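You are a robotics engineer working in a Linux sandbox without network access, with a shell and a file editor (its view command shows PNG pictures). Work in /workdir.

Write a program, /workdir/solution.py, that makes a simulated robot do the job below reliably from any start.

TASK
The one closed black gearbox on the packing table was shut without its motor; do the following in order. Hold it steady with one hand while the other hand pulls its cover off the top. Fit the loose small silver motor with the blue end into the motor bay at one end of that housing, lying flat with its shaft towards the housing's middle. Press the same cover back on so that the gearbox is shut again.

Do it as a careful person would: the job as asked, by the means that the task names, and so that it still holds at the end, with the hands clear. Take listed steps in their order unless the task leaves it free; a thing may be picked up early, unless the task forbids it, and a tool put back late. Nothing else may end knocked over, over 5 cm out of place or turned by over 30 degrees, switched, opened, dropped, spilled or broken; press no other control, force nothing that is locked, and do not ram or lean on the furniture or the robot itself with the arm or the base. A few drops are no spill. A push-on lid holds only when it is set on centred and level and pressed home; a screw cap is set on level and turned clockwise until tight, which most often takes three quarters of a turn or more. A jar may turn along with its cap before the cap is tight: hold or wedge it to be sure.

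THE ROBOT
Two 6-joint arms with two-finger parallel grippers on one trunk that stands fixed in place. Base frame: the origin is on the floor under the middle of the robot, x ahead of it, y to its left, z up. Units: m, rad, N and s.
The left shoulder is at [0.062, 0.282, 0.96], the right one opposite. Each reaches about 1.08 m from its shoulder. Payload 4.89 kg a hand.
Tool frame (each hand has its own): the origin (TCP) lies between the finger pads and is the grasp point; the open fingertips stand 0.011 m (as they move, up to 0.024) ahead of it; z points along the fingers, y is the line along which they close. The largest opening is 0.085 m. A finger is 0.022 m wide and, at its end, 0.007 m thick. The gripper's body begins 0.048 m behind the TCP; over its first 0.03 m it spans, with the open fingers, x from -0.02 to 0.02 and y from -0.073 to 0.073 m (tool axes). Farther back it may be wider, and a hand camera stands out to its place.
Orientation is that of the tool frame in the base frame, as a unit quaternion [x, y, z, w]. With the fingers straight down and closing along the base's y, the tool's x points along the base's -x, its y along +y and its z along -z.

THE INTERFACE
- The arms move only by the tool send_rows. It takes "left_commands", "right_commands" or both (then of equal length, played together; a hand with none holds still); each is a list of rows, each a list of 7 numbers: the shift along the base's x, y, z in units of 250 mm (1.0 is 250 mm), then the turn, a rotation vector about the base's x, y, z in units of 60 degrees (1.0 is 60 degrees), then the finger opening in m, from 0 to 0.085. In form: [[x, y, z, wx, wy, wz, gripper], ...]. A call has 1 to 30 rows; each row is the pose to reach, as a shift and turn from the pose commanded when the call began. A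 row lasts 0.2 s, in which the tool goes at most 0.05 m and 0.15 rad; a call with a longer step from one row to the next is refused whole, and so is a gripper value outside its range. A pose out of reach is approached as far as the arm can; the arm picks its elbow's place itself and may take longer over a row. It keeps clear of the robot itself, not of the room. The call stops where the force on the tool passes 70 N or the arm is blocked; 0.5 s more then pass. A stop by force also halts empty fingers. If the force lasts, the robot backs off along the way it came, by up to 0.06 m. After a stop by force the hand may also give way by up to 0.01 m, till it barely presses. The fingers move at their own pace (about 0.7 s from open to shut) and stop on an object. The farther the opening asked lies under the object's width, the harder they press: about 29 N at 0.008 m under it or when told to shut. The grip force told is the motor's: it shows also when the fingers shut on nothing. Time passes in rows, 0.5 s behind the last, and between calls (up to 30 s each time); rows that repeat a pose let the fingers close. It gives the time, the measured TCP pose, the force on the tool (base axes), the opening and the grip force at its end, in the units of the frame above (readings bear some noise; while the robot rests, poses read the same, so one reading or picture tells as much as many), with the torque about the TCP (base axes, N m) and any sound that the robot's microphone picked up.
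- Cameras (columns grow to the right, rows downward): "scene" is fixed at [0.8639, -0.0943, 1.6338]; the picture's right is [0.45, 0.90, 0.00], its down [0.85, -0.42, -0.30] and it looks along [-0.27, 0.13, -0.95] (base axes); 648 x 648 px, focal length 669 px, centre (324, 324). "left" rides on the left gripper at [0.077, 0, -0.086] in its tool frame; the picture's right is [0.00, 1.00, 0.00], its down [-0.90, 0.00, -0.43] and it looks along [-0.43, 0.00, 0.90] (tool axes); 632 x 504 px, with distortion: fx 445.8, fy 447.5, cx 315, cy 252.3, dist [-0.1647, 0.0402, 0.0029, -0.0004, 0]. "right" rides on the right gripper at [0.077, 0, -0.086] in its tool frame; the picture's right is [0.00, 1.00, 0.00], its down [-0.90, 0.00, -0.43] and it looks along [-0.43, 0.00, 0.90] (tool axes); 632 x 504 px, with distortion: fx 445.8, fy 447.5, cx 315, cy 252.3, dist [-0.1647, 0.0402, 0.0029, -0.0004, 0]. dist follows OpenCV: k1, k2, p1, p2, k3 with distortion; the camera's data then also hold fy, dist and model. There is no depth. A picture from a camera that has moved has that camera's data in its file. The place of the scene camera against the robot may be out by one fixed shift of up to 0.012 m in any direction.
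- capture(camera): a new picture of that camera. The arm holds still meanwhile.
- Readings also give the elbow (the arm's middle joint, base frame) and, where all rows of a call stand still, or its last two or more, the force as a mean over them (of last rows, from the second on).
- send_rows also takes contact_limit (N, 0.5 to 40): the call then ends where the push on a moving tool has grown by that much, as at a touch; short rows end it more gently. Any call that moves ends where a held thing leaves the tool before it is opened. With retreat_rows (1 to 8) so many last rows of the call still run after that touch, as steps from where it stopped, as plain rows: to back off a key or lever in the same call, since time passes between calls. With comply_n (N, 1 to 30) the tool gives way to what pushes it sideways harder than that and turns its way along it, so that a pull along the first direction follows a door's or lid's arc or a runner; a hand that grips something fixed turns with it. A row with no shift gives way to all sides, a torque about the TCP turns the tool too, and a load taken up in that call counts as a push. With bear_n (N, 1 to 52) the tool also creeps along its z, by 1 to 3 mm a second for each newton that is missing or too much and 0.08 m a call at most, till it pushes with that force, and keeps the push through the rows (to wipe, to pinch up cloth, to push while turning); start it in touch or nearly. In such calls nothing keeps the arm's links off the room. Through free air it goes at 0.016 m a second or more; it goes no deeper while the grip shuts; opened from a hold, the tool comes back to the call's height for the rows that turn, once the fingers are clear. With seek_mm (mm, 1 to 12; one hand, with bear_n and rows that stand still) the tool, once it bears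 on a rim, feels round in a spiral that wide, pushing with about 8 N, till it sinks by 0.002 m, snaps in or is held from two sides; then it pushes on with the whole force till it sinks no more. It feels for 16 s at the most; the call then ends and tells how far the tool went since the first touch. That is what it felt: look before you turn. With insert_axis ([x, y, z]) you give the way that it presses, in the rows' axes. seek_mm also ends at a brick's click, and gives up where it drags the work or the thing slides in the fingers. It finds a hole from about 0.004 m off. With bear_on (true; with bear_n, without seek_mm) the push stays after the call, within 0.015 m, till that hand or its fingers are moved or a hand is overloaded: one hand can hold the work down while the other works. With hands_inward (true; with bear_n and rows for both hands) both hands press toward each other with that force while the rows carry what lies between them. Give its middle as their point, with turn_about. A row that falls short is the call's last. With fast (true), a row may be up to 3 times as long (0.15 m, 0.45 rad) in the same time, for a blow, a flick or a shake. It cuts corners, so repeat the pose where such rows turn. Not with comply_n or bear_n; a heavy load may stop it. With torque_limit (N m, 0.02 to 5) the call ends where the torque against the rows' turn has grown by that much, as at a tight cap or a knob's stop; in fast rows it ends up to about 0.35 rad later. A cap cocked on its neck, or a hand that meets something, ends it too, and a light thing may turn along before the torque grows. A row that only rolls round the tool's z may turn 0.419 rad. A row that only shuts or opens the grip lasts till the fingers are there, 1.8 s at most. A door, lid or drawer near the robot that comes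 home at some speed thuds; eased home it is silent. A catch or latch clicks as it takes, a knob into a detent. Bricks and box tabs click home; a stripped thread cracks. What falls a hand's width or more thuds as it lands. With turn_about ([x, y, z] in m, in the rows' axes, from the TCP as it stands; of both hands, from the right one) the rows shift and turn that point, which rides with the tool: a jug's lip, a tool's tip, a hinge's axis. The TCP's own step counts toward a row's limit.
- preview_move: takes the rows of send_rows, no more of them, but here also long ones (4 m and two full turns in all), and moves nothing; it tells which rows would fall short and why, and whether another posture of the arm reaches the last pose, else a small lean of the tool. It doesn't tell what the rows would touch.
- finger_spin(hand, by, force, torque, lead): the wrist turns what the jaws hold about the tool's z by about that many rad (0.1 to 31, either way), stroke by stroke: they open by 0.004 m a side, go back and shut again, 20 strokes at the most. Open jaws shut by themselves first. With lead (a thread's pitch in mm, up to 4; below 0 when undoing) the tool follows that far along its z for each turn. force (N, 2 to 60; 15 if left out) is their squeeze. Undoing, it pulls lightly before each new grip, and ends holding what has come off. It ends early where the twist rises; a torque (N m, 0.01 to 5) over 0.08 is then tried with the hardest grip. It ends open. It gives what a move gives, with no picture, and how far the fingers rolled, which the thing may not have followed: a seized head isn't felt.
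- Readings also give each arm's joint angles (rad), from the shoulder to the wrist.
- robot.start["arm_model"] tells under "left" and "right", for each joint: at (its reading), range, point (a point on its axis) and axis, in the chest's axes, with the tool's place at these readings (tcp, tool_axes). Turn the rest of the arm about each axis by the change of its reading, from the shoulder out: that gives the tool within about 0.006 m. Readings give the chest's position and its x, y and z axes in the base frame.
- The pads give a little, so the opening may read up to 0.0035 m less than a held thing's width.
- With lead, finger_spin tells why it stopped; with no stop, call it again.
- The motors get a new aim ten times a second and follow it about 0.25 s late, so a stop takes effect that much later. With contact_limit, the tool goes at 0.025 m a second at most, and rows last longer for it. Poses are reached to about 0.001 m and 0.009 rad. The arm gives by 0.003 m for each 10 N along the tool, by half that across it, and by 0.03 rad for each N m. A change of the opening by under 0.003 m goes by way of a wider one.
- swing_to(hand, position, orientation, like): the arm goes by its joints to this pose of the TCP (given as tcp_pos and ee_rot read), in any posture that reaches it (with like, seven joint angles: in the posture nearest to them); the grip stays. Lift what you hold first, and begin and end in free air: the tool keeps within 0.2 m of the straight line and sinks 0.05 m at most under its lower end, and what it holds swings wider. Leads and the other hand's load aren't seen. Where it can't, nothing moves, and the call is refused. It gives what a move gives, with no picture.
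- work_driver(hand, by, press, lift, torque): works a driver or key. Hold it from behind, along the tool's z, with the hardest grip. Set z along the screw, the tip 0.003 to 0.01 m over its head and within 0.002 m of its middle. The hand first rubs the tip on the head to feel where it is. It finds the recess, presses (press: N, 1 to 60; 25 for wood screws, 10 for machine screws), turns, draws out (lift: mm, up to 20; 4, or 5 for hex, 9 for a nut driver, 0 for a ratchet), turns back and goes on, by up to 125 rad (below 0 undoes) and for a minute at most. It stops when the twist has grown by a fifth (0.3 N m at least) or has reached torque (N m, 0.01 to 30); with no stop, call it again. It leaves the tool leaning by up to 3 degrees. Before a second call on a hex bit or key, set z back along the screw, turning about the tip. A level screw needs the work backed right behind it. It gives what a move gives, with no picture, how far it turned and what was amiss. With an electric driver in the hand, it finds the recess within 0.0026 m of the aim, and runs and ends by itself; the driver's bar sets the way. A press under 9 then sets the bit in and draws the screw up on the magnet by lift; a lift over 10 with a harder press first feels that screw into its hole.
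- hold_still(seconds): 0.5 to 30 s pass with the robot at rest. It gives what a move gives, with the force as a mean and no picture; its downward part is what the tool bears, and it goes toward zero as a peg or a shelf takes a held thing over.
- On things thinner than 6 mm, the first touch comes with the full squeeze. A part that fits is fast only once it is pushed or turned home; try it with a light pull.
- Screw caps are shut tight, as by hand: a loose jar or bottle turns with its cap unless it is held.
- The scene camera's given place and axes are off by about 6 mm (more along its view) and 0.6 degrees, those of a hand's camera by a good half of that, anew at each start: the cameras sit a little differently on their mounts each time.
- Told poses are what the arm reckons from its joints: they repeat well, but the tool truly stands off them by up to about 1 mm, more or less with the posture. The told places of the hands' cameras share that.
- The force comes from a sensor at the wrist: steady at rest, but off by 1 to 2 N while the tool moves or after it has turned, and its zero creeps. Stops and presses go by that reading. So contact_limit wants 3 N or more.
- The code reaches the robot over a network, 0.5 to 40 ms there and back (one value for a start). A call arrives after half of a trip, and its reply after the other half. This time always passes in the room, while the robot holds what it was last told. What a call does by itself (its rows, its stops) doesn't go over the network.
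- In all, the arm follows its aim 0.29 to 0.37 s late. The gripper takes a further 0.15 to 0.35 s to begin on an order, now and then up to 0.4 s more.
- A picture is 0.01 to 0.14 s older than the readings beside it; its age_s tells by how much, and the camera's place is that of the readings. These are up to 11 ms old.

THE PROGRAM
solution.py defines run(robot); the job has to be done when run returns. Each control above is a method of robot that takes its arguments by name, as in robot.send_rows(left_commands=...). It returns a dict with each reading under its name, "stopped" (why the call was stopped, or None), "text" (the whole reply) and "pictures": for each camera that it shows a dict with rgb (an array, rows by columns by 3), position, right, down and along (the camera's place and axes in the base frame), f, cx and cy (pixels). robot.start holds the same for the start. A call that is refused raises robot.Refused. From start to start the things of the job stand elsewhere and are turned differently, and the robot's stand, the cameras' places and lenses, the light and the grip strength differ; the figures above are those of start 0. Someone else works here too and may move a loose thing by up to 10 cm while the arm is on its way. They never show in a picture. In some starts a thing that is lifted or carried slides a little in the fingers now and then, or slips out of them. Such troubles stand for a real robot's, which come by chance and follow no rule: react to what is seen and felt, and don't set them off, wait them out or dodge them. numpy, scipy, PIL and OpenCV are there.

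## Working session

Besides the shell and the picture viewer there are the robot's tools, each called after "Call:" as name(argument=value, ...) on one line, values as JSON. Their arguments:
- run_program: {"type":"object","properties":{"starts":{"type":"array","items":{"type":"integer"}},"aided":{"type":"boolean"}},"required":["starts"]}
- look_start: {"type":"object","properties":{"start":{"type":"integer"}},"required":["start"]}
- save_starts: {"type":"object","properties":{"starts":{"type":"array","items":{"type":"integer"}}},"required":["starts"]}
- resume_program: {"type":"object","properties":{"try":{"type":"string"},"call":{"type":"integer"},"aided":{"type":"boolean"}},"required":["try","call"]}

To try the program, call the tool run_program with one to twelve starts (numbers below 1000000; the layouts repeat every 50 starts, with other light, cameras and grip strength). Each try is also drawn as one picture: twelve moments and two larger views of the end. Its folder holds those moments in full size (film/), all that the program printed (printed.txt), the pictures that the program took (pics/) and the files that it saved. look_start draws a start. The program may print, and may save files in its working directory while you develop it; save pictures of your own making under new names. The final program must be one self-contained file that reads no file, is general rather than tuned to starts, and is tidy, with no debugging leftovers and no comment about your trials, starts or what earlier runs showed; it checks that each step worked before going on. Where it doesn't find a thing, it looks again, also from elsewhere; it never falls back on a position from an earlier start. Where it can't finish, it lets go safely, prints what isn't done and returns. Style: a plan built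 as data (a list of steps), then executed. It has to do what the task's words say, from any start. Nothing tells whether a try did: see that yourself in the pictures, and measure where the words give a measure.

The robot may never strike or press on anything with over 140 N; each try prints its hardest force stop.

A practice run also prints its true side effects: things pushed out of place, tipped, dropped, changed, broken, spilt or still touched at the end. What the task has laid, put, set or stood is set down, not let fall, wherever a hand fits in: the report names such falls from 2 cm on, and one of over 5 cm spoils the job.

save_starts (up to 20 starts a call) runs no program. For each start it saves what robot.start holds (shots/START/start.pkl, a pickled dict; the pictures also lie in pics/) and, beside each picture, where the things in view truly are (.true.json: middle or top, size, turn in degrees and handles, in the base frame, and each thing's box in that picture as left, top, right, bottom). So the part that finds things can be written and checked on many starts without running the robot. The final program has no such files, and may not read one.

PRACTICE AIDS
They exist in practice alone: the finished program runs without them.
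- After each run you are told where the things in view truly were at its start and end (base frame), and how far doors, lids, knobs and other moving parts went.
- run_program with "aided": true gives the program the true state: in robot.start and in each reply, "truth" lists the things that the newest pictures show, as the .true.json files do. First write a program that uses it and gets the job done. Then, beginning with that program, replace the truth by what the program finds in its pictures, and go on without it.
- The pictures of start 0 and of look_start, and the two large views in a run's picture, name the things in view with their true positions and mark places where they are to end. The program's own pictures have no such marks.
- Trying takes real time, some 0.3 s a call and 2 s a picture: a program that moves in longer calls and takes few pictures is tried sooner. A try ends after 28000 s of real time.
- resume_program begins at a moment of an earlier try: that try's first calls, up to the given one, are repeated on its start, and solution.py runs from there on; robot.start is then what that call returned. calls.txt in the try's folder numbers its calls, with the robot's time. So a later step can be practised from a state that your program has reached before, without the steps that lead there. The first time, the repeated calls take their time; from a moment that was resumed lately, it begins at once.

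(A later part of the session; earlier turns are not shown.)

Call:
resume_program(try="061_start9198", call=175, aided=true)

```text
start 9198: the program ran to its end; ended at 297 s after 10 calls; force stops 0; side effects: housing shut/cap is still touched; picture: runs/066_start9198/film.png
truly, at the start (base frame, m): closed gearbox middle [0.693, -0.057, 0.765], turned 45.0 degrees; toy motor middle [0.537, 0.109, 0.768], turned -15.0 degrees; motor bay top [0.666, -0.084, 0.762], turned 45.0 degrees; second left spares cabinet drawer middle [0.861, 0.147, 0.935], slid to 0.0 (shut 0.0, open 0.125); third left spares cabinet drawer middle [0.861, 0.147, 0.862], slid to 0.0 (shut 0.0, open 0.125); bottom left spares cabinet drawer middle [0.861, 0.147, 0.789], slid to 0.0 (shut 0.0, open 0.125); second second spares cabinet drawer middle [0.929, 0.079, 0.935], slid to 0.0 (shut 0.0, open 0.125); gearbox cover middle [0.693, -0.057, 0.776], turned 45.0 degrees; third second spares cabinet drawer middle [0.929, 0.079, 0.862], slid to 0.0 (shut 0.0, open 0.125); bottom second spares cabinet drawer middle [0.929, 0.079, 0.789], slid to 0.0 (shut 0.0, open 0.125); third third spares cabinet drawer middle [0.998, 0.01, 0.862], slid to 0.0 (shut 0.0, open 0.125)
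truly, at the end (base frame, m): closed gearbox middle [0.696, -0.053, 0.775], turned 46.0 degrees; toy motor middle [0.669, -0.08, 0.779], turned 46.0 degrees; motor bay top [0.668, -0.081, 0.772], turned 46.0 degrees; gearbox cover middle [0.696, -0.053, 0.786], turned 46.0 degrees; bottom left spares cabinet drawer middle [0.861, 0.147, 0.789], slid to 0.0 (shut 0.0, open 0.125); third left spares cabinet drawer middle [0.861, 0.147, 0.862], slid to 0.0 (shut 0.0, open 0.125); bottom second spares cabinet drawer middle [0.929, 0.079, 0.789], slid to 0.0 (shut 0.0, open 0.125); third second spares cabinet drawer middle [0.929, 0.079, 0.862], slid to 0.0 (shut 0.0, open 0.125); second left spares cabinet drawer middle [0.861, 0.147, 0.935], slid to 0.0 (shut 0.0, open 0.125); second second spares cabinet drawer middle [0.929, 0.079, 0.935], slid to 0.0 (shut 0.0, open 0.125); bottom third spares cabinet drawer middle [0.998, 0.01, 0.789], slid to 0.0 (shut 0.0, open 0.125); third third spares cabinet drawer middle [0.998, 0.01, 0.862], slid to 0.0 (shut 0.0, open 0.125); bottom right spares cabinet drawer middle [1.067, -0.058, 0.789], slid to 0.0 (shut 0.0, open 0.125)
truly, parts that move: second left spares cabinet drawer slides from 0 (shut) to 125 (open) mm: 0 at the start, 0 to 0 on the way, 0 at the end; third left spares cabinet drawer slides from 0 (shut) to 125 (open) mm: 0 at the start, 0 to 0 on the way, 0 at the end; bottom left spares cabinet drawer slides from 0 (shut) to 125 (open) mm: 0 at the start, 0 to 0 on the way, 0 at the end; second second spares cabinet drawer slides from 0 (shut) to 125 (open) mm: 0 at the start, 0 to 0 on the way, 0 at the end; third second spares cabinet drawer slides from 0 (shut) to 125 (open) mm: 0 at the start, 0 to 0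 on the way, 0 at the end; bottom second spares cabinet drawer slides from 0 (shut) to 125 (open) mm: 0 at the start, 0 to 0 on the way, 0 at the end; third third spares cabinet drawer slides from 0 (shut) to 125 (open) mm: 0 at the start, 0 to 0 on the way, 0 at the end; bottom third spares cabinet drawer slides from 0 (shut) to 125 (open) mm: 0 at the start, 0 to 0 on the way, 0 at the end
COVER IS FAST [0.696, -0.053, 0.775] [0.696, -0.053, 0.786] 0.0259 []
motor in box, mm: [-38.2   0.7   4. ] 0.0 0
```

Call:
resume_program(try="061_start9201", call=145, aided=true)

```text
start 9201: the program ran to its end; ended at 250 s after 12 calls; force stops 0; side effects: housing shut/cap is still touched; picture: runs/067_start9201/film.png
truly, at the start (base frame, m): closed gearbox middle [0.75, -0.042, 0.765], turned 45.0 degrees; toy motor middle [0.634, -0.01, 0.768], turned 105.0 degrees; motor bay top [0.722, -0.07, 0.762], turned 45.0 degrees; top left spares cabinet drawer middle [0.896, 0.183, 1.008], slid to 0.0 (shut 0.0, open 0.125); second left spares cabinet drawer middle [0.896, 0.183, 0.935], slid to 0.0 (shut 0.0, open 0.125); gearbox cover middle [0.75, -0.042, 0.776], turned 45.0 degrees; third left spares cabinet drawer middle [0.896, 0.183, 0.862], slid to 0.0 (shut 0.0, open 0.125); bottom left spares cabinet drawer middle [0.896, 0.183, 0.789], slid to 0.0 (shut 0.0, open 0.125); third second spares cabinet drawer middle [0.965, 0.114, 0.862], slid to 0.0 (shut 0.0, open 0.125)
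truly, at the end (base frame, m): closed gearbox middle [0.755, -0.043, 0.775], turned 44.0 degrees; toy motor middle [0.728, -0.069, 0.779], turned 44.0 degrees; motor bay top [0.727, -0.07, 0.772], turned 44.0 degrees; gearbox cover middle [0.755, -0.043, 0.786], turned 45.0 degrees; bottom second spares cabinet drawer middle [0.965, 0.114, 0.789], slid to 0.0 (shut 0.0, open 0.125); bottom left spares cabinet drawer middle [0.896, 0.183, 0.789], slid to 0.0 (shut 0.0, open 0.125); third second spares cabinet drawer middle [0.965, 0.114, 0.862], slid to 0.0 (shut 0.0, open 0.125); third left spares cabinet drawer middle [0.896, 0.183, 0.862], slid to 0.0 (shut 0.0, open 0.125); bottom third spares cabinet drawer middle [1.033, 0.046, 0.789], slid to 0.0 (shut 0.0, open 0.125); second left spares cabinet drawer middle [0.896, 0.183, 0.935], slid to 0.0 (shut 0.0, open 0.125); third third spares cabinet drawer middle [1.033, 0.046, 0.862], slid to 0.0 (shut 0.0, open 0.125); top left spares cabinet drawer middle [0.896, 0.183, 1.008], slid to 0.0 (shut 0.0, open 0.125); bottom right spares cabinet drawer middle [1.102, -0.023, 0.789], slid to 0.0 (shut 0.0, open 0.125)
truly, parts that move: top left spares cabinet drawer slides from 0 (shut) to 125 (open) mm: 0 at the start, 0 to 0 on the way, 0 at the end; second left spares cabinet drawer slides from 0 (shut) to 125 (open) mm: 0 at the start, 0 to 0 on the way, 0 at the end; third left spares cabinet drawer slides from 0 (shut) to 125 (open) mm: 0 at the start, 0 to 0 on the way, 0 at the end; bottom left spares cabinet drawer slides from 0 (shut) to 125 (open) mm: 0 at the start, 0 to 0 on the way, 0 at the end; third second spares cabinet drawer slides from 0 (shut) to 125 (open) mm: 0 at the start, 0 to 0 on the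 way, 0 at the end; bottom second spares cabinet drawer slides from 0 (shut) to 125 (open) mm: 0 at the start, 0 to 0 on the way, 0 at the end; third third spares cabinet drawer slides from 0 (shut) to 125 (open) mm: 0 at the start, 0 to 0 on the way, 0 at the end; bottom third spares cabinet drawer slides from 0 (shut) to 125 (open) mm: 0 at the start, 0 to 0 on the way, 0 at the end
COVER IS FAST [0.755, -0.043, 0.775] [0.755, -0.043, 0.786] 0.026 []
motor in box, mm: [-37.5   0.1   4. ] 0.0 0
```

Call:
resume_program(try="061_start9256", call=151, aided=true)

```text
start 9256: the program ran to its end; ended at 251 s after 12 calls; force stops 0; side effects: housing shut/cap is still touched; picture: runs/068_start9256/film.png
truly, at the start (base frame, m): closed gearbox middle [0.835, -0.057, 0.765], turned 45.0 degrees; toy motor middle [0.651, 0.012, 0.768], turned 8.0 degrees; motor bay top [0.808, -0.085, 0.762], turned 45.0 degrees; top left spares cabinet drawer middle [0.896, 0.253, 1.008], slid to 0.0 (shut 0.0, open 0.125); second left spares cabinet drawer middle [0.896, 0.253, 0.935], slid to 0.0 (shut 0.0, open 0.125); third left spares cabinet drawer middle [0.896, 0.253, 0.862], slid to 0.0 (shut 0.0, open 0.125); top second spares cabinet drawer middle [0.965, 0.185, 1.008], slid to 0.0 (shut 0.0, open 0.125); second second spares cabinet drawer middle [0.965, 0.185, 0.935], slid to 0.0 (shut 0.0, open 0.125); bottom left spares cabinet drawer middle [0.896, 0.253, 0.789], slid to 0.0 (shut 0.0, open 0.125); gearbox cover middle [0.835, -0.057, 0.776], turned 45.0 degrees; third second spares cabinet drawer middle [0.965, 0.185, 0.862], slid to 0.0 (shut 0.0, open 0.125); bottom second spares cabinet drawer middle [0.965, 0.185, 0.789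], slid to 0.0 (shut 0.0, open 0.125); top third spares cabinet drawer middle [1.033, 0.116, 1.008], slid to 0.0 (shut 0.0, open 0.125); second third spares cabinet drawer middle [1.033, 0.116, 0.935], slid to 0.0 (shut 0.0, open 0.125)
truly, at the end (base frame, m): closed gearbox middle [0.838, -0.056, 0.775], turned 45.0 degrees; toy motor middle [0.812, -0.083, 0.779], turned 44.0 degrees; motor bay top [0.811, -0.083, 0.772], turned 45.0 degrees; gearbox cover middle [0.838, -0.056, 0.786], turned 45.0 degrees; toothed rack middle [1.005, 0.087, 0.775], turned -29.0 degrees; bottom third spares cabinet drawer middle [1.033, 0.116, 0.789], slid to 0.0 (shut 0.0, open 0.125); third third spares cabinet drawer middle [1.033, 0.116, 0.862], slid to 0.0 (shut 0.0, open 0.125); bottom second spares cabinet drawer middle [0.965, 0.185, 0.789], slid to 0.0 (shut 0.0, open 0.125); third second spares cabinet drawer middle [0.965, 0.185, 0.862], slid to 0.0 (shut 0.0, open 0.125); second third spares cabinet drawer middle [1.033, 0.116, 0.935], slid to 0.0 (shut 0.0, open 0.125); second second spares cabinet drawer middle [0.965, 0.185, 0.935], slid to 0.0 (shut 0.0, open 0.125); bottom left spares cabinet drawer middle [0.896, 0.253, 0.789], slid to 0.0 (shut 0.0, open 0.125); third left spares cabinet drawer middle [0.896, 0.253, 0.862], slid to 0.0 (shut 0.0, open 0.125); top third spares cabinet drawer middle [1.033, 0.116, 1.008], slid to 0.0 (shut 0.0, open 0.125); top second spares cabinet drawer middle [0.965, 0.185, 1.008], slid to 0.0 (shut 0.0, open 0.125); second left spares cabinet drawer middle [0.896, 0.253, 0.935], slid to 0.0 (shut 0.0, open 0.125)
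truly, parts that move: top left spares cabinet drawer slides from 0 (shut) to 125 (open) mm: 0 at the start, 0 to 0 on the way, 0 at the end; second left spares cabinet drawer slides from 0 (shut) to 125 (open) mm: 0 at the start, 0 to 0 on the way, 0 at the end; third left spares cabinet drawer slides from 0 (shut) to 125 (open) mm: 0 at the start, 0 to 0 on the way, 0 at the end; top second spares cabinet drawer slides from 0 (shut) to 125 (open) mm: 0 at the start, 0 to 0 on the way, 0 at the end; second second spares cabinet drawer slides from 0 (shut) to 125 (open) mm: 0 at the start, 0 to 0 on the way, 0 at the end; bottom left spares cabinet drawer slides from 0 (shut) to 125 (open) mm: 0 at the start, 0 to 0 on the way, 0 at the end; third second spares cabinet drawer slides from 0 (shut) to 125 (open) mm: 0 at the start, 0 to 0 on the way, 0 at the end; bottom second spares cabinet drawer slides from 0 (shut) to 125 (open) mm: 0 at the start, 0 to 0 on the way, 0 at the end
COVER IS FAST [0.838, -0.056, 0.775] [0.838, -0.056, 0.786] 0.0259 []
motor in box, mm: [-37.5  -0.7   4. ] -1.0 0
```

Call:
resume_program(try="061_start9313", call=155, aided=true)

```text
start 9313: the program ran to its end; ended at 265 s after 10 calls; force stops 0; side effects: housing shut/cap is still touched; picture: runs/069_start9313/film.png
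truly, at the start (base frame, m): closed gearbox middle [0.94, -0.162, 0.765], turned 45.0 degrees; toy motor middle [0.869, 0.007, 0.768], turned -24.0 degrees; motor bay top [0.912, -0.189, 0.762], turned 45.0 degrees; top left spares cabinet drawer middle [0.931, 0.218, 1.008], slid to 0.0 (shut 0.0, open 0.125); second left spares cabinet drawer middle [0.931, 0.218, 0.935], slid to 0.0 (shut 0.0, open 0.125); third left spares cabinet drawer middle [0.931, 0.218, 0.862], slid to 0.0 (shut 0.0, open 0.125); top second spares cabinet drawer middle [1.0, 0.15, 1.008], slid to 0.0 (shut 0.0, open 0.125); second second spares cabinet drawer middle [1.0, 0.15, 0.935], slid to 0.0 (shut 0.0, open 0.125); bottom left spares cabinet drawer middle [0.931, 0.218, 0.789], slid to 0.0 (shut 0.0, open 0.125); third second spares cabinet drawer middle [1.0, 0.15, 0.862], slid to 0.0 (shut 0.0, open 0.125); bottom second spares cabinet drawer middle [1.0, 0.15, 0.789], slid to 0.0 (shut 0.0, open 0.125); top third spares cabinet drawer middle [1.069, 0.081, 1.008], slid to 0.0 (shut 0.0, open 0.125); second third spares cabinet drawer middle [1.069, 0.081, 0.935], slid to 0.0 (shut 0.0, open 0.125); third third spares cabinet drawer middle [1.069, 0.081, 0.862], slid to 0.0 (shut 0.0, open 0.125); toothed rack middle [1.04, 0.052, 0.775], turned -29.0 degrees; gearbox cover middle [0.94, -0.162, 0.776], turned 45.0 degrees
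truly, at the end (base frame, m): closed gearbox middle [0.941, -0.162, 0.775], turned 45.0 degrees; toy motor middle [0.913, -0.189, 0.779], turned 45.0 degrees; motor bay top [0.913, -0.19, 0.772], turned 45.0 degrees; gearbox cover middle [0.941, -0.162, 0.786], turned 45.0 degrees; toothed rack middle [1.04, 0.052, 0.775], turned -29.0 degrees; bottom right spares cabinet drawer middle [1.137, 0.013, 0.789], slid to 0.0 (shut 0.0, open 0.125); bottom third spares cabinet drawer middle [1.069, 0.081, 0.789], slid to 0.0 (shut 0.0, open 0.125); third third spares cabinet drawer middle [1.069, 0.081, 0.862], slid to 0.0 (shut 0.0, open 0.125); second third spares cabinet drawer middle [1.069, 0.081, 0.935], slid to 0.0 (shut 0.0, open 0.125); bottom second spares cabinet drawer middle [1.0, 0.15, 0.789], slid to 0.0 (shut 0.0, open 0.125); third second spares cabinet drawer middle [1.0, 0.15, 0.862], slid to 0.0 (shut 0.0, open 0.125); top third spares cabinet drawer middle [1.069, 0.081, 1.008], slid to 0.0 (shut 0.0, open 0.125); second second spares cabinet drawer middle [1.0, 0.15, 0.935], slid to 0.0 (shut 0.0, open 0.125); top second spares cabinet drawer middle [1.0, 0.15, 1.008], slid to 0.0 (shut 0.0, open 0.125); bottom left spares cabinet drawer middle [0.931, 0.218, 0.789], slid to 0.0 (shut 0.0, open 0.125); third left spares cabinet drawer middle [0.931, 0.218, 0.862], slid to 0.0 (shut 0.0, open 0.125)
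truly, parts that move: top left spares cabinet drawer slides from 0 (shut) to 125 (open) mm: 0 at the start, 0 to 0 on the way, 0 at the end; second left spares cabinet drawer slides from 0 (shut) to 125 (open) mm: 0 at the start, 0 to 0 on the way, 0 at the end; third left spares cabinet drawer slides from 0 (shut) to 125 (open) mm: 0 at the start, 0 to 0 on the way, 0 at the end; top second spares cabinet drawer slides from 0 (shut) to 125 (open) mm: 0 at the start, 0 to 0 on the way, 0 at the end; second second spares cabinet drawer slides from 0 (shut) to 125 (open) mm: 0 at the start, 0 to 0 on the way, 0 at the end; bottom left spares cabinet drawer slides from 0 (shut) to 125 (open) mm: 0 at the start, 0 to 0 on the way, 0 at the end; third second spares cabinet drawer slides from 0 (shut) to 125 (open) mm: 0 at the start, 0 to 0 on the way, 0 at the end; bottom second spares cabinet drawer slides from 0 (shut) to 125 (open) mm: 0 at the start, 0 to 0 on the way, 0 at the end
COVER IS FAST [0.941, -0.162, 0.775] [0.941, -0.162, 0.786] 0.0259 []
motor in box, mm: [-38.9   0.7   4. ] 0.0 0
```

```bash
cd /workdir; cmp solution.py dev/probe_lift2.py && echo probe in place; ls runs | tail -2
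```

```text
probe in place
068_start9256
069_start9313
```

Call:
resume_program(try="061_start9477", call=170, aided=true)

```text
start 9477: the program ran to its end; ended at 281 s after 9 calls; force stops 0; side effects: housing shut/cap is still touched; picture: runs/070_start9477/film.png
truly, at the start (base frame, m): closed gearbox middle [0.768, -0.081, 0.765], turned 45.0 degrees; toy motor middle [0.806, 0.019, 0.768], turned 86.0 degrees; motor bay top [0.74, -0.108, 0.762], turned 45.0 degrees; top left spares cabinet drawer middle [0.861, 0.147, 1.008], slid to 0.0 (shut 0.0, open 0.125); second left spares cabinet drawer middle [0.861, 0.147, 0.935], slid to 0.0 (shut 0.0, open 0.125); third left spares cabinet drawer middle [0.861, 0.147, 0.862], slid to 0.0 (shut 0.0, open 0.125); gearbox cover middle [0.768, -0.081, 0.776], turned 45.0 degrees; bottom left spares cabinet drawer middle [0.861, 0.147, 0.789], slid to 0.0 (shut 0.0, open 0.125); top second spares cabinet drawer middle [0.929, 0.079, 1.008], slid to 0.0 (shut 0.0, open 0.125); second second spares cabinet drawer middle [0.929, 0.079, 0.935], slid to 0.0 (shut 0.0, open 0.125); third second spares cabinet drawer middle [0.929, 0.079, 0.862], slid to 0.0 (shut 0.0, open 0.125)
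truly, at the end (base frame, m): closed gearbox middle [0.771, -0.077, 0.775], turned 45.0 degrees; toy motor middle [0.745, -0.104, 0.779], turned 45.0 degrees; motor bay top [0.744, -0.105, 0.772], turned 45.0 degrees; gearbox cover middle [0.771, -0.077, 0.786], turned 45.0 degrees; bottom second spares cabinet drawer middle [0.929, 0.079, 0.789], slid to 0.0 (shut 0.0, open 0.125); third second spares cabinet drawer middle [0.929, 0.079, 0.862], slid to 0.0 (shut 0.0, open 0.125); bottom left spares cabinet drawer middle [0.861, 0.147, 0.789], slid to 0.0 (shut 0.0, open 0.125); bottom third spares cabinet drawer middle [0.998, 0.01, 0.789], slid to 0.0 (shut 0.0, open 0.125); third left spares cabinet drawer middle [0.861, 0.147, 0.862], slid to 0.0 (shut 0.0, open 0.125); third third spares cabinet drawer middle [0.998, 0.01, 0.862], slid to 0.0 (shut 0.0, open 0.125); second second spares cabinet drawer middle [0.929, 0.079, 0.935], slid to 0.0 (shut 0.0, open 0.125); second left spares cabinet drawer middle [0.861, 0.147, 0.935], slid to 0.0 (shut 0.0, open 0.125); second third spares cabinet drawer middle [0.998, 0.01, 0.935], slid to 0.0 (shut 0.0, open 0.125); bottom right spares cabinet drawer middle [1.067, -0.058, 0.789], slid to 0.0 (shut 0.0, open 0.125); top second spares cabinet drawer middle [0.929, 0.079, 1.008], slid to 0.0 (shut 0.0, open 0.125); top left spares cabinet drawer middle [0.861, 0.147, 1.008], slid to 0.0 (shut 0.0, open 0.125)
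truly, parts that move: top left spares cabinet drawer slides from 0 (shut) to 125 (open) mm: 0 at the start, 0 to 0 on the way, 0 at the end; second left spares cabinet drawer slides from 0 (shut) to 125 (open) mm: 0 at the start, 0 to 0 on the way, 0 at the end; third left spares cabinet drawer slides from 0 (shut) to 125 (open) mm: 0 at the start, 0 to 0 on the way, 0 at the end; bottom left spares cabinet drawer slides from 0 (shut) to 125 (open) mm: 0 at the start, 0 to 0 on the way, 0 at the end; top second spares cabinet drawer slides from 0 (shut) to 125 (open) mm: 0 at the start, 0 to 0 on the way, 0 at the end; second second spares cabinet drawer slides from 0 (shut) to 125 (open) mm: 0 at the start, 0 to 0 on the way, 0 at the end; third second spares cabinet drawer slides from 0 (shut) to 125 (open) mm: 0 at the start, 0 to 0 on the way, 0 at the end; bottom second spares cabinet drawer slides from 0 (shut) to 125 (open) mm: 0 at the start, 0 to 0 on the way, 0 at the end
COVER IS FAST [0.771, -0.077, 0.775] [0.771, -0.077, 0.786] 0.026 []
motor in box, mm: [-37.5  -0.7   4. ] 0.0 0
```

Call:
resume_program(try="061_start9533", call=156, aided=true)

```text
start 9533: the program ran to its end; ended at 279 s after 12 calls; force stops 0; side effects: housing shut/cap is still touched; picture: runs/071_start9533/film.png
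truly, at the start (base frame, m): closed gearbox middle [0.788, -0.151, 0.765], turned 45.0 degrees; toy motor middle [0.678, -0.134, 0.768], turned -116.0 degrees; motor bay top [0.76, -0.179, 0.762], turned 45.0 degrees; top left spares cabinet drawer middle [0.825, 0.183, 1.008], slid to 0.0 (shut 0.0, open 0.125); second left spares cabinet drawer middle [0.825, 0.183, 0.935], slid to 0.0 (shut 0.0, open 0.125); third left spares cabinet drawer middle [0.825, 0.183, 0.862], slid to 0.0 (shut 0.0, open 0.125); second second spares cabinet drawer middle [0.894, 0.114, 0.935], slid to 0.0 (shut 0.0, open 0.125); gearbox cover middle [0.788, -0.151, 0.776], turned 45.0 degrees; bottom left spares cabinet drawer middle [0.825, 0.183, 0.789], slid to 0.0 (shut 0.0, open 0.125); third second spares cabinet drawer middle [0.894, 0.114, 0.862], slid to 0.0 (shut 0.0, open 0.125)
truly, at the end (base frame, m): closed gearbox middle [0.789, -0.151, 0.776], turned 45.0 degrees; toy motor middle [0.762, -0.177, 0.78], turned 45.0 degrees; motor bay top [0.762, -0.178, 0.772], turned 45.0 degrees; gearbox cover middle [0.789, -0.151, 0.786], turned 45.0 degrees; toothed rack middle [0.934, 0.016, 0.775], turned -29.0 degrees; bottom third spares cabinet drawer middle [0.963, 0.046, 0.789], slid to 0.0 (shut 0.0, open 0.125); third third spares cabinet drawer middle [0.963, 0.046, 0.862], slid to 0.0 (shut 0.0, open 0.125); bottom right spares cabinet drawer middle [1.031, -0.023, 0.789], slid to 0.0 (shut 0.0, open 0.125); third right spares cabinet drawer middle [1.031, -0.023, 0.862], slid to 0.0 (shut 0.0, open 0.125); bottom second spares cabinet drawer middle [0.894, 0.114, 0.789], slid to 0.0 (shut 0.0, open 0.125); third second spares cabinet drawer middle [0.894, 0.114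, 0.862], slid to 0.0 (shut 0.0, open 0.125); second third spares cabinet drawer middle [0.963, 0.046, 0.935], slid to 0.0 (shut 0.0, open 0.125); second second spares cabinet drawer middle [0.894, 0.114, 0.935], slid to 0.0 (shut 0.0, open 0.125); bottom left spares cabinet drawer middle [0.825, 0.183, 0.789], slid to 0.0 (shut 0.0, open 0.125); third left spares cabinet drawer middle [0.825, 0.183, 0.862], slid to 0.0 (shut 0.0, open 0.125); second left spares cabinet drawer middle [0.825, 0.183, 0.935], slid to 0.0 (shut 0.0, open 0.125)
truly, parts that move: top left spares cabinet drawer slides from 0 (shut) to 125 (open) mm: 0 at the start, 0 to 0 on the way, 0 at the end; second left spares cabinet drawer slides from 0 (shut) to 125 (open) mm: 0 at the start, 0 to 0 on the way, 0 at the end; third left spares cabinet drawer slides from 0 (shut) to 125 (open) mm: 0 at the start, 0 to 0 on the way, 0 at the end; second second spares cabinet drawer slides from 0 (shut) to 125 (open) mm: 0 at the start, 0 to 0 on the way, 0 at the end; bottom left spares cabinet drawer slides from 0 (shut) to 125 (open) mm: 0 at the start, 0 to 0 on the way, 0 at the end; third second spares cabinet drawer slides from 0 (shut) to 125 (open) mm: 0 at the start, 0 to 0 on the way, 0 at the end; bottom second spares cabinet drawer slides from 0 (shut) to 125 (open) mm: 0 at the start, 0 to 0 on the way, 0 at the end; second third spares cabinet drawer slides from 0 (shut) to 125 (open) mm: 0 at the start, 0 to 0 on the way, 0 at the end
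COVER IS FAST [0.789, -0.151, 0.776] [0.789, -0.151, 0.786] 0.026 []
motor in box, mm: [-37.5   0.7   4. ] 0.0 0
```

Call:
resume_program(try="061_start9589", call=154, aided=true)

```text
start 9589: the program ran to its end; ended at 263 s after 9 calls; force stops 0; side effects: housing shut/cap is still touched; picture: runs/072_start9589/film.png
truly, at the start (base frame, m): closed gearbox middle [0.735, -0.099, 0.765], turned 45.0 degrees; toy motor middle [0.641, -0.053, 0.768], turned 108.0 degrees; motor bay top [0.708, -0.126, 0.762], turned 45.0 degrees; top left spares cabinet drawer middle [0.825, 0.183, 1.008], slid to 0.0 (shut 0.0, open 0.125); second left spares cabinet drawer middle [0.825, 0.183, 0.935], slid to 0.0 (shut 0.0, open 0.125); third left spares cabinet drawer middle [0.825, 0.183, 0.862], slid to 0.0 (shut 0.0, open 0.125); top second spares cabinet drawer middle [0.894, 0.114, 1.008], slid to 0.0 (shut 0.0, open 0.125); second second spares cabinet drawer middle [0.894, 0.114, 0.935], slid to 0.0 (shut 0.0, open 0.125); bottom left spares cabinet drawer middle [0.825, 0.183, 0.789], slid to 0.0 (shut 0.0, open 0.125); third second spares cabinet drawer middle [0.894, 0.114, 0.862], slid to 0.0 (shut 0.0, open 0.125); gearbox cover middle [0.735, -0.099, 0.776], turned 45.0 degrees; top third spares cabinet drawer middle [0.963, 0.046, 1.008], slid to 0.0 (shut 0.0, open 0.125); bottom second spares cabinet drawer middle [0.894, 0.114, 0.789], slid to 0.0 (shut 0.0, open 0.125); second third spares cabinet drawer middle [0.963, 0.046, 0.935], slid to 0.0 (shut 0.0, open 0.125); third third spares cabinet drawer middle [0.963, 0.046, 0.862], slid to 0.0 (shut 0.0, open 0.125); toothed rack middle [0.934, 0.016, 0.775], turned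 -29.0 degrees
truly, at the end (base frame, m): closed gearbox middle [0.737, -0.094, 0.775], turned 45.0 degrees; toy motor middle [0.711, -0.121, 0.779], turned 46.0 degrees; motor bay top [0.71, -0.122, 0.772], turned 45.0 degrees; gearbox cover middle [0.737, -0.094, 0.786], turned 45.0 degrees; bottom second spares cabinet drawer middle [0.894, 0.114, 0.789], slid to 0.0 (shut 0.0, open 0.125); bottom third spares cabinet drawer middle [0.963, 0.046, 0.789], slid to 0.0 (shut 0.0, open 0.125); third second spares cabinet drawer middle [0.894, 0.114, 0.862], slid to 0.0 (shut 0.0, open 0.125); third third spares cabinet drawer middle [0.963, 0.046, 0.862], slid to 0.0 (shut 0.0, open 0.125); second second spares cabinet drawer middle [0.894, 0.114, 0.935], slid to 0.0 (shut 0.0, open 0.125); bottom left spares cabinet drawer middle [0.825, 0.183, 0.789], slid to 0.0 (shut 0.0, open 0.125); second third spares cabinet drawer middle [0.963, 0.046, 0.935], slid to 0.0 (shut 0.0, open 0.125); third left spares cabinet drawer middle [0.825, 0.183, 0.862], slid to 0.0 (shut 0.0, open 0.125); bottom right spares cabinet drawer middle [1.031, -0.023, 0.789], slid to 0.0 (shut 0.0, open 0.125); third right spares cabinet drawer middle [1.031, -0.023, 0.862], slid to 0.0 (shut 0.0, open 0.125); second left spares cabinet drawer middle [0.825, 0.183, 0.935], slid to 0.0 (shut 0.0, open 0.125); second right spares cabinet drawer middle [1.031, -0.023, 0.935], slid to 0.0 (shut 0.0, open 0.125)
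truly, parts that move: top left spares cabinet drawer slides from 0 (shut) to 125 (open) mm: 0 at the start, 0 to 0 on the way, 0 at the end; second left spares cabinet drawer slides from 0 (shut) to 125 (open) mm: 0 at the start, 0 to 0 on the way, 0 at the end; third left spares cabinet drawer slides from 0 (shut) to 125 (open) mm: 0 at the start, 0 to 0 on the way, 0 at the end; top second spares cabinet drawer slides from 0 (shut) to 125 (open) mm: 0 at the start, 0 to 0 on the way, 0 at the end; second second spares cabinet drawer slides from 0 (shut) to 125 (open) mm: 0 at the start, 0 to 0 on the way, 0 at the end; bottom left spares cabinet drawer slides from 0 (shut) to 125 (open) mm: 0 at the start, 0 to 0 on the way, 0 at the end; third second spares cabinet drawer slides from 0 (shut) to 125 (open) mm: 0 at the start, 0 to 0 on the way, 0 at the end; top third spares cabinet drawer slides from 0 (shut) to 125 (open) mm: 0 at the start, 0 to 0 on the way, 0 at the end
COVER IS FAST [0.737, -0.094, 0.775] [0.737, -0.094, 0.786] 0.026 []
motor in box, mm: [-37.5  -0.7   4. ] 1.0 0
```

Call:
resume_program(try="061_start9644", call=158, aided=true)

```text
start 9644: the program ran to its end; ended at 270 s after 9 calls; force stops 0; side effects: housing shut/cap is still touched; picture: runs/073_start9644/film.png
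truly, at the start (base frame, m): closed gearbox middle [0.769, -0.133, 0.765], turned 45.0 degrees; toy motor middle [0.767, -0.218, 0.768], turned 1.0 degrees; motor bay top [0.742, -0.16, 0.762], turned 45.0 degrees; second left spares cabinet drawer middle [0.825, 0.183, 0.935], slid to 0.0 (shut 0.0, open 0.125); third left spares cabinet drawer middle [0.825, 0.183, 0.862], slid to 0.0 (shut 0.0, open 0.125); second second spares cabinet drawer middle [0.894, 0.114, 0.935], slid to 0.0 (shut 0.0, open 0.125); third second spares cabinet drawer middle [0.894, 0.114, 0.862], slid to 0.0 (shut 0.0, open 0.125); bottom left spares cabinet drawer middle [0.825, 0.183, 0.789], slid to 0.0 (shut 0.0, open 0.125); gearbox cover middle [0.769, -0.133, 0.776], turned 45.0 degrees; bottom second spares cabinet drawer middle [0.894, 0.114, 0.789], slid to 0.0 (shut 0.0, open 0.125); third third spares cabinet drawer middle [0.963, 0.046, 0.862], slid to 0.0 (shut 0.0, open 0.125); toothed rack middle [0.934, 0.016, 0.775], turned -29.0 degrees; bottom third spares cabinet drawer middle [0.963, 0.046, 0.789], slid to 0.0 (shut 0.0, open 0.125); third right spares cabinet drawer middle [1.031, -0.023, 0.862], slid to 0.0 (shut 0.0, open 0.125)
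truly, at the end (base frame, m): closed gearbox middle [0.771, -0.132, 0.775], turned 45.0 degrees; toy motor middle [0.744, -0.158, 0.779], turned 47.0 degrees; motor bay top [0.743, -0.159, 0.772], turned 45.0 degrees; gearbox cover middle [0.771, -0.132, 0.786], turned 45.0 degrees; toothed rack middle [0.934, 0.016, 0.775], turned -29.0 degrees; bottom third spares cabinet drawer middle [0.963, 0.046, 0.789], slid to 0.0 (shut 0.0, open 0.125); third third spares cabinet drawer middle [0.963, 0.046, 0.862], slid to 0.0 (shut 0.0, open 0.125); bottom second spares cabinet drawer middle [0.894, 0.114, 0.789], slid to 0.0 (shut 0.0, open 0.125); third second spares cabinet drawer middle [0.894, 0.114, 0.862], slid to 0.0 (shut 0.0, open 0.125); bottom right spares cabinet drawer middle [1.031, -0.023, 0.789], slid to 0.0 (shut 0.0, open 0.125); third right spares cabinet drawer middle [1.031, -0.023, 0.862], slid to 0.0 (shut 0.0, open 0.125); second second spares cabinet drawer middle [0.894, 0.114, 0.935], slid to 0.0 (shut 0.0, open 0.125); bottom left spares cabinet drawer middle [0.825, 0.183, 0.789], slid to 0.0 (shut 0.0, open 0.125); third left spares cabinet drawer middle [0.825, 0.183, 0.862], slid to 0.0 (shut 0.0, open 0.125); second left spares cabinet drawer middle [0.825, 0.183, 0.935], slid to 0.0 (shut 0.0, open 0.125)
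truly, parts that move: second left spares cabinet drawer slides from 0 (shut) to 125 (open) mm: 0 at the start, 0 to 0 on the way, 0 at the end; third left spares cabinet drawer slides from 0 (shut) to 125 (open) mm: 0 at the start, 0 to 0 on the way, 0 at the end; second second spares cabinet drawer slides from 0 (shut) to 125 (open) mm: 0 at the start, 0 to 0 on the way, 0 at the end; third second spares cabinet drawer slides from 0 (shut) to 125 (open) mm: 0 at the start, 0 to 0 on the way, 0 at the end; bottom left spares cabinet drawer slides from 0 (shut) to 125 (open) mm: 0 at the start, 0 to 0 on the way, 0 at the end; bottom second spares cabinet drawer slides from 0 (shut) to 125 (open) mm: 0 at the start, 0 to 0 on the way, 0 at the end; third third spares cabinet drawer slides from 0 (shut) to 125 (open) mm: 0 at the start, 0 to 0 on the way, 0 at the end; bottom third spares cabinet drawer slides from 0 (shut) to 125 (open) mm: 0 at the start, 0 to 0 on the way, 0 at the end
COVER IS FAST [0.771, -0.132, 0.775] [0.771, -0.132, 0.786] 0.0259 []
motor in box, mm: [-37.5   0.7   4. ] 2.0 0
```

```bash
cd /workdir && cp bak/solution_061.py solution.py && cmp solution.py runs/061_start9148/solution.py && echo "same as the tried file" && python3 dev/lint.py; grep -n -i -E "DEBUG|truth|open\(|pickle|dbg" solution.py; cat runs/061_*/printed.txt | sort | uniq -c
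```

```text
same as the tried file
unused ['run', '_', '__init__']
undefined set()
words []
      3 Could not bring the gearbox to the holding hand: the gearbox slipped out of the fingers.
      3 Could not pull the cover off: the cover slipped out of the fingers.
      2 Could not put the gearbox back: the gearbox slipped out of the fingers.
     12 The motor is fitted and the gearbox is shut.
```

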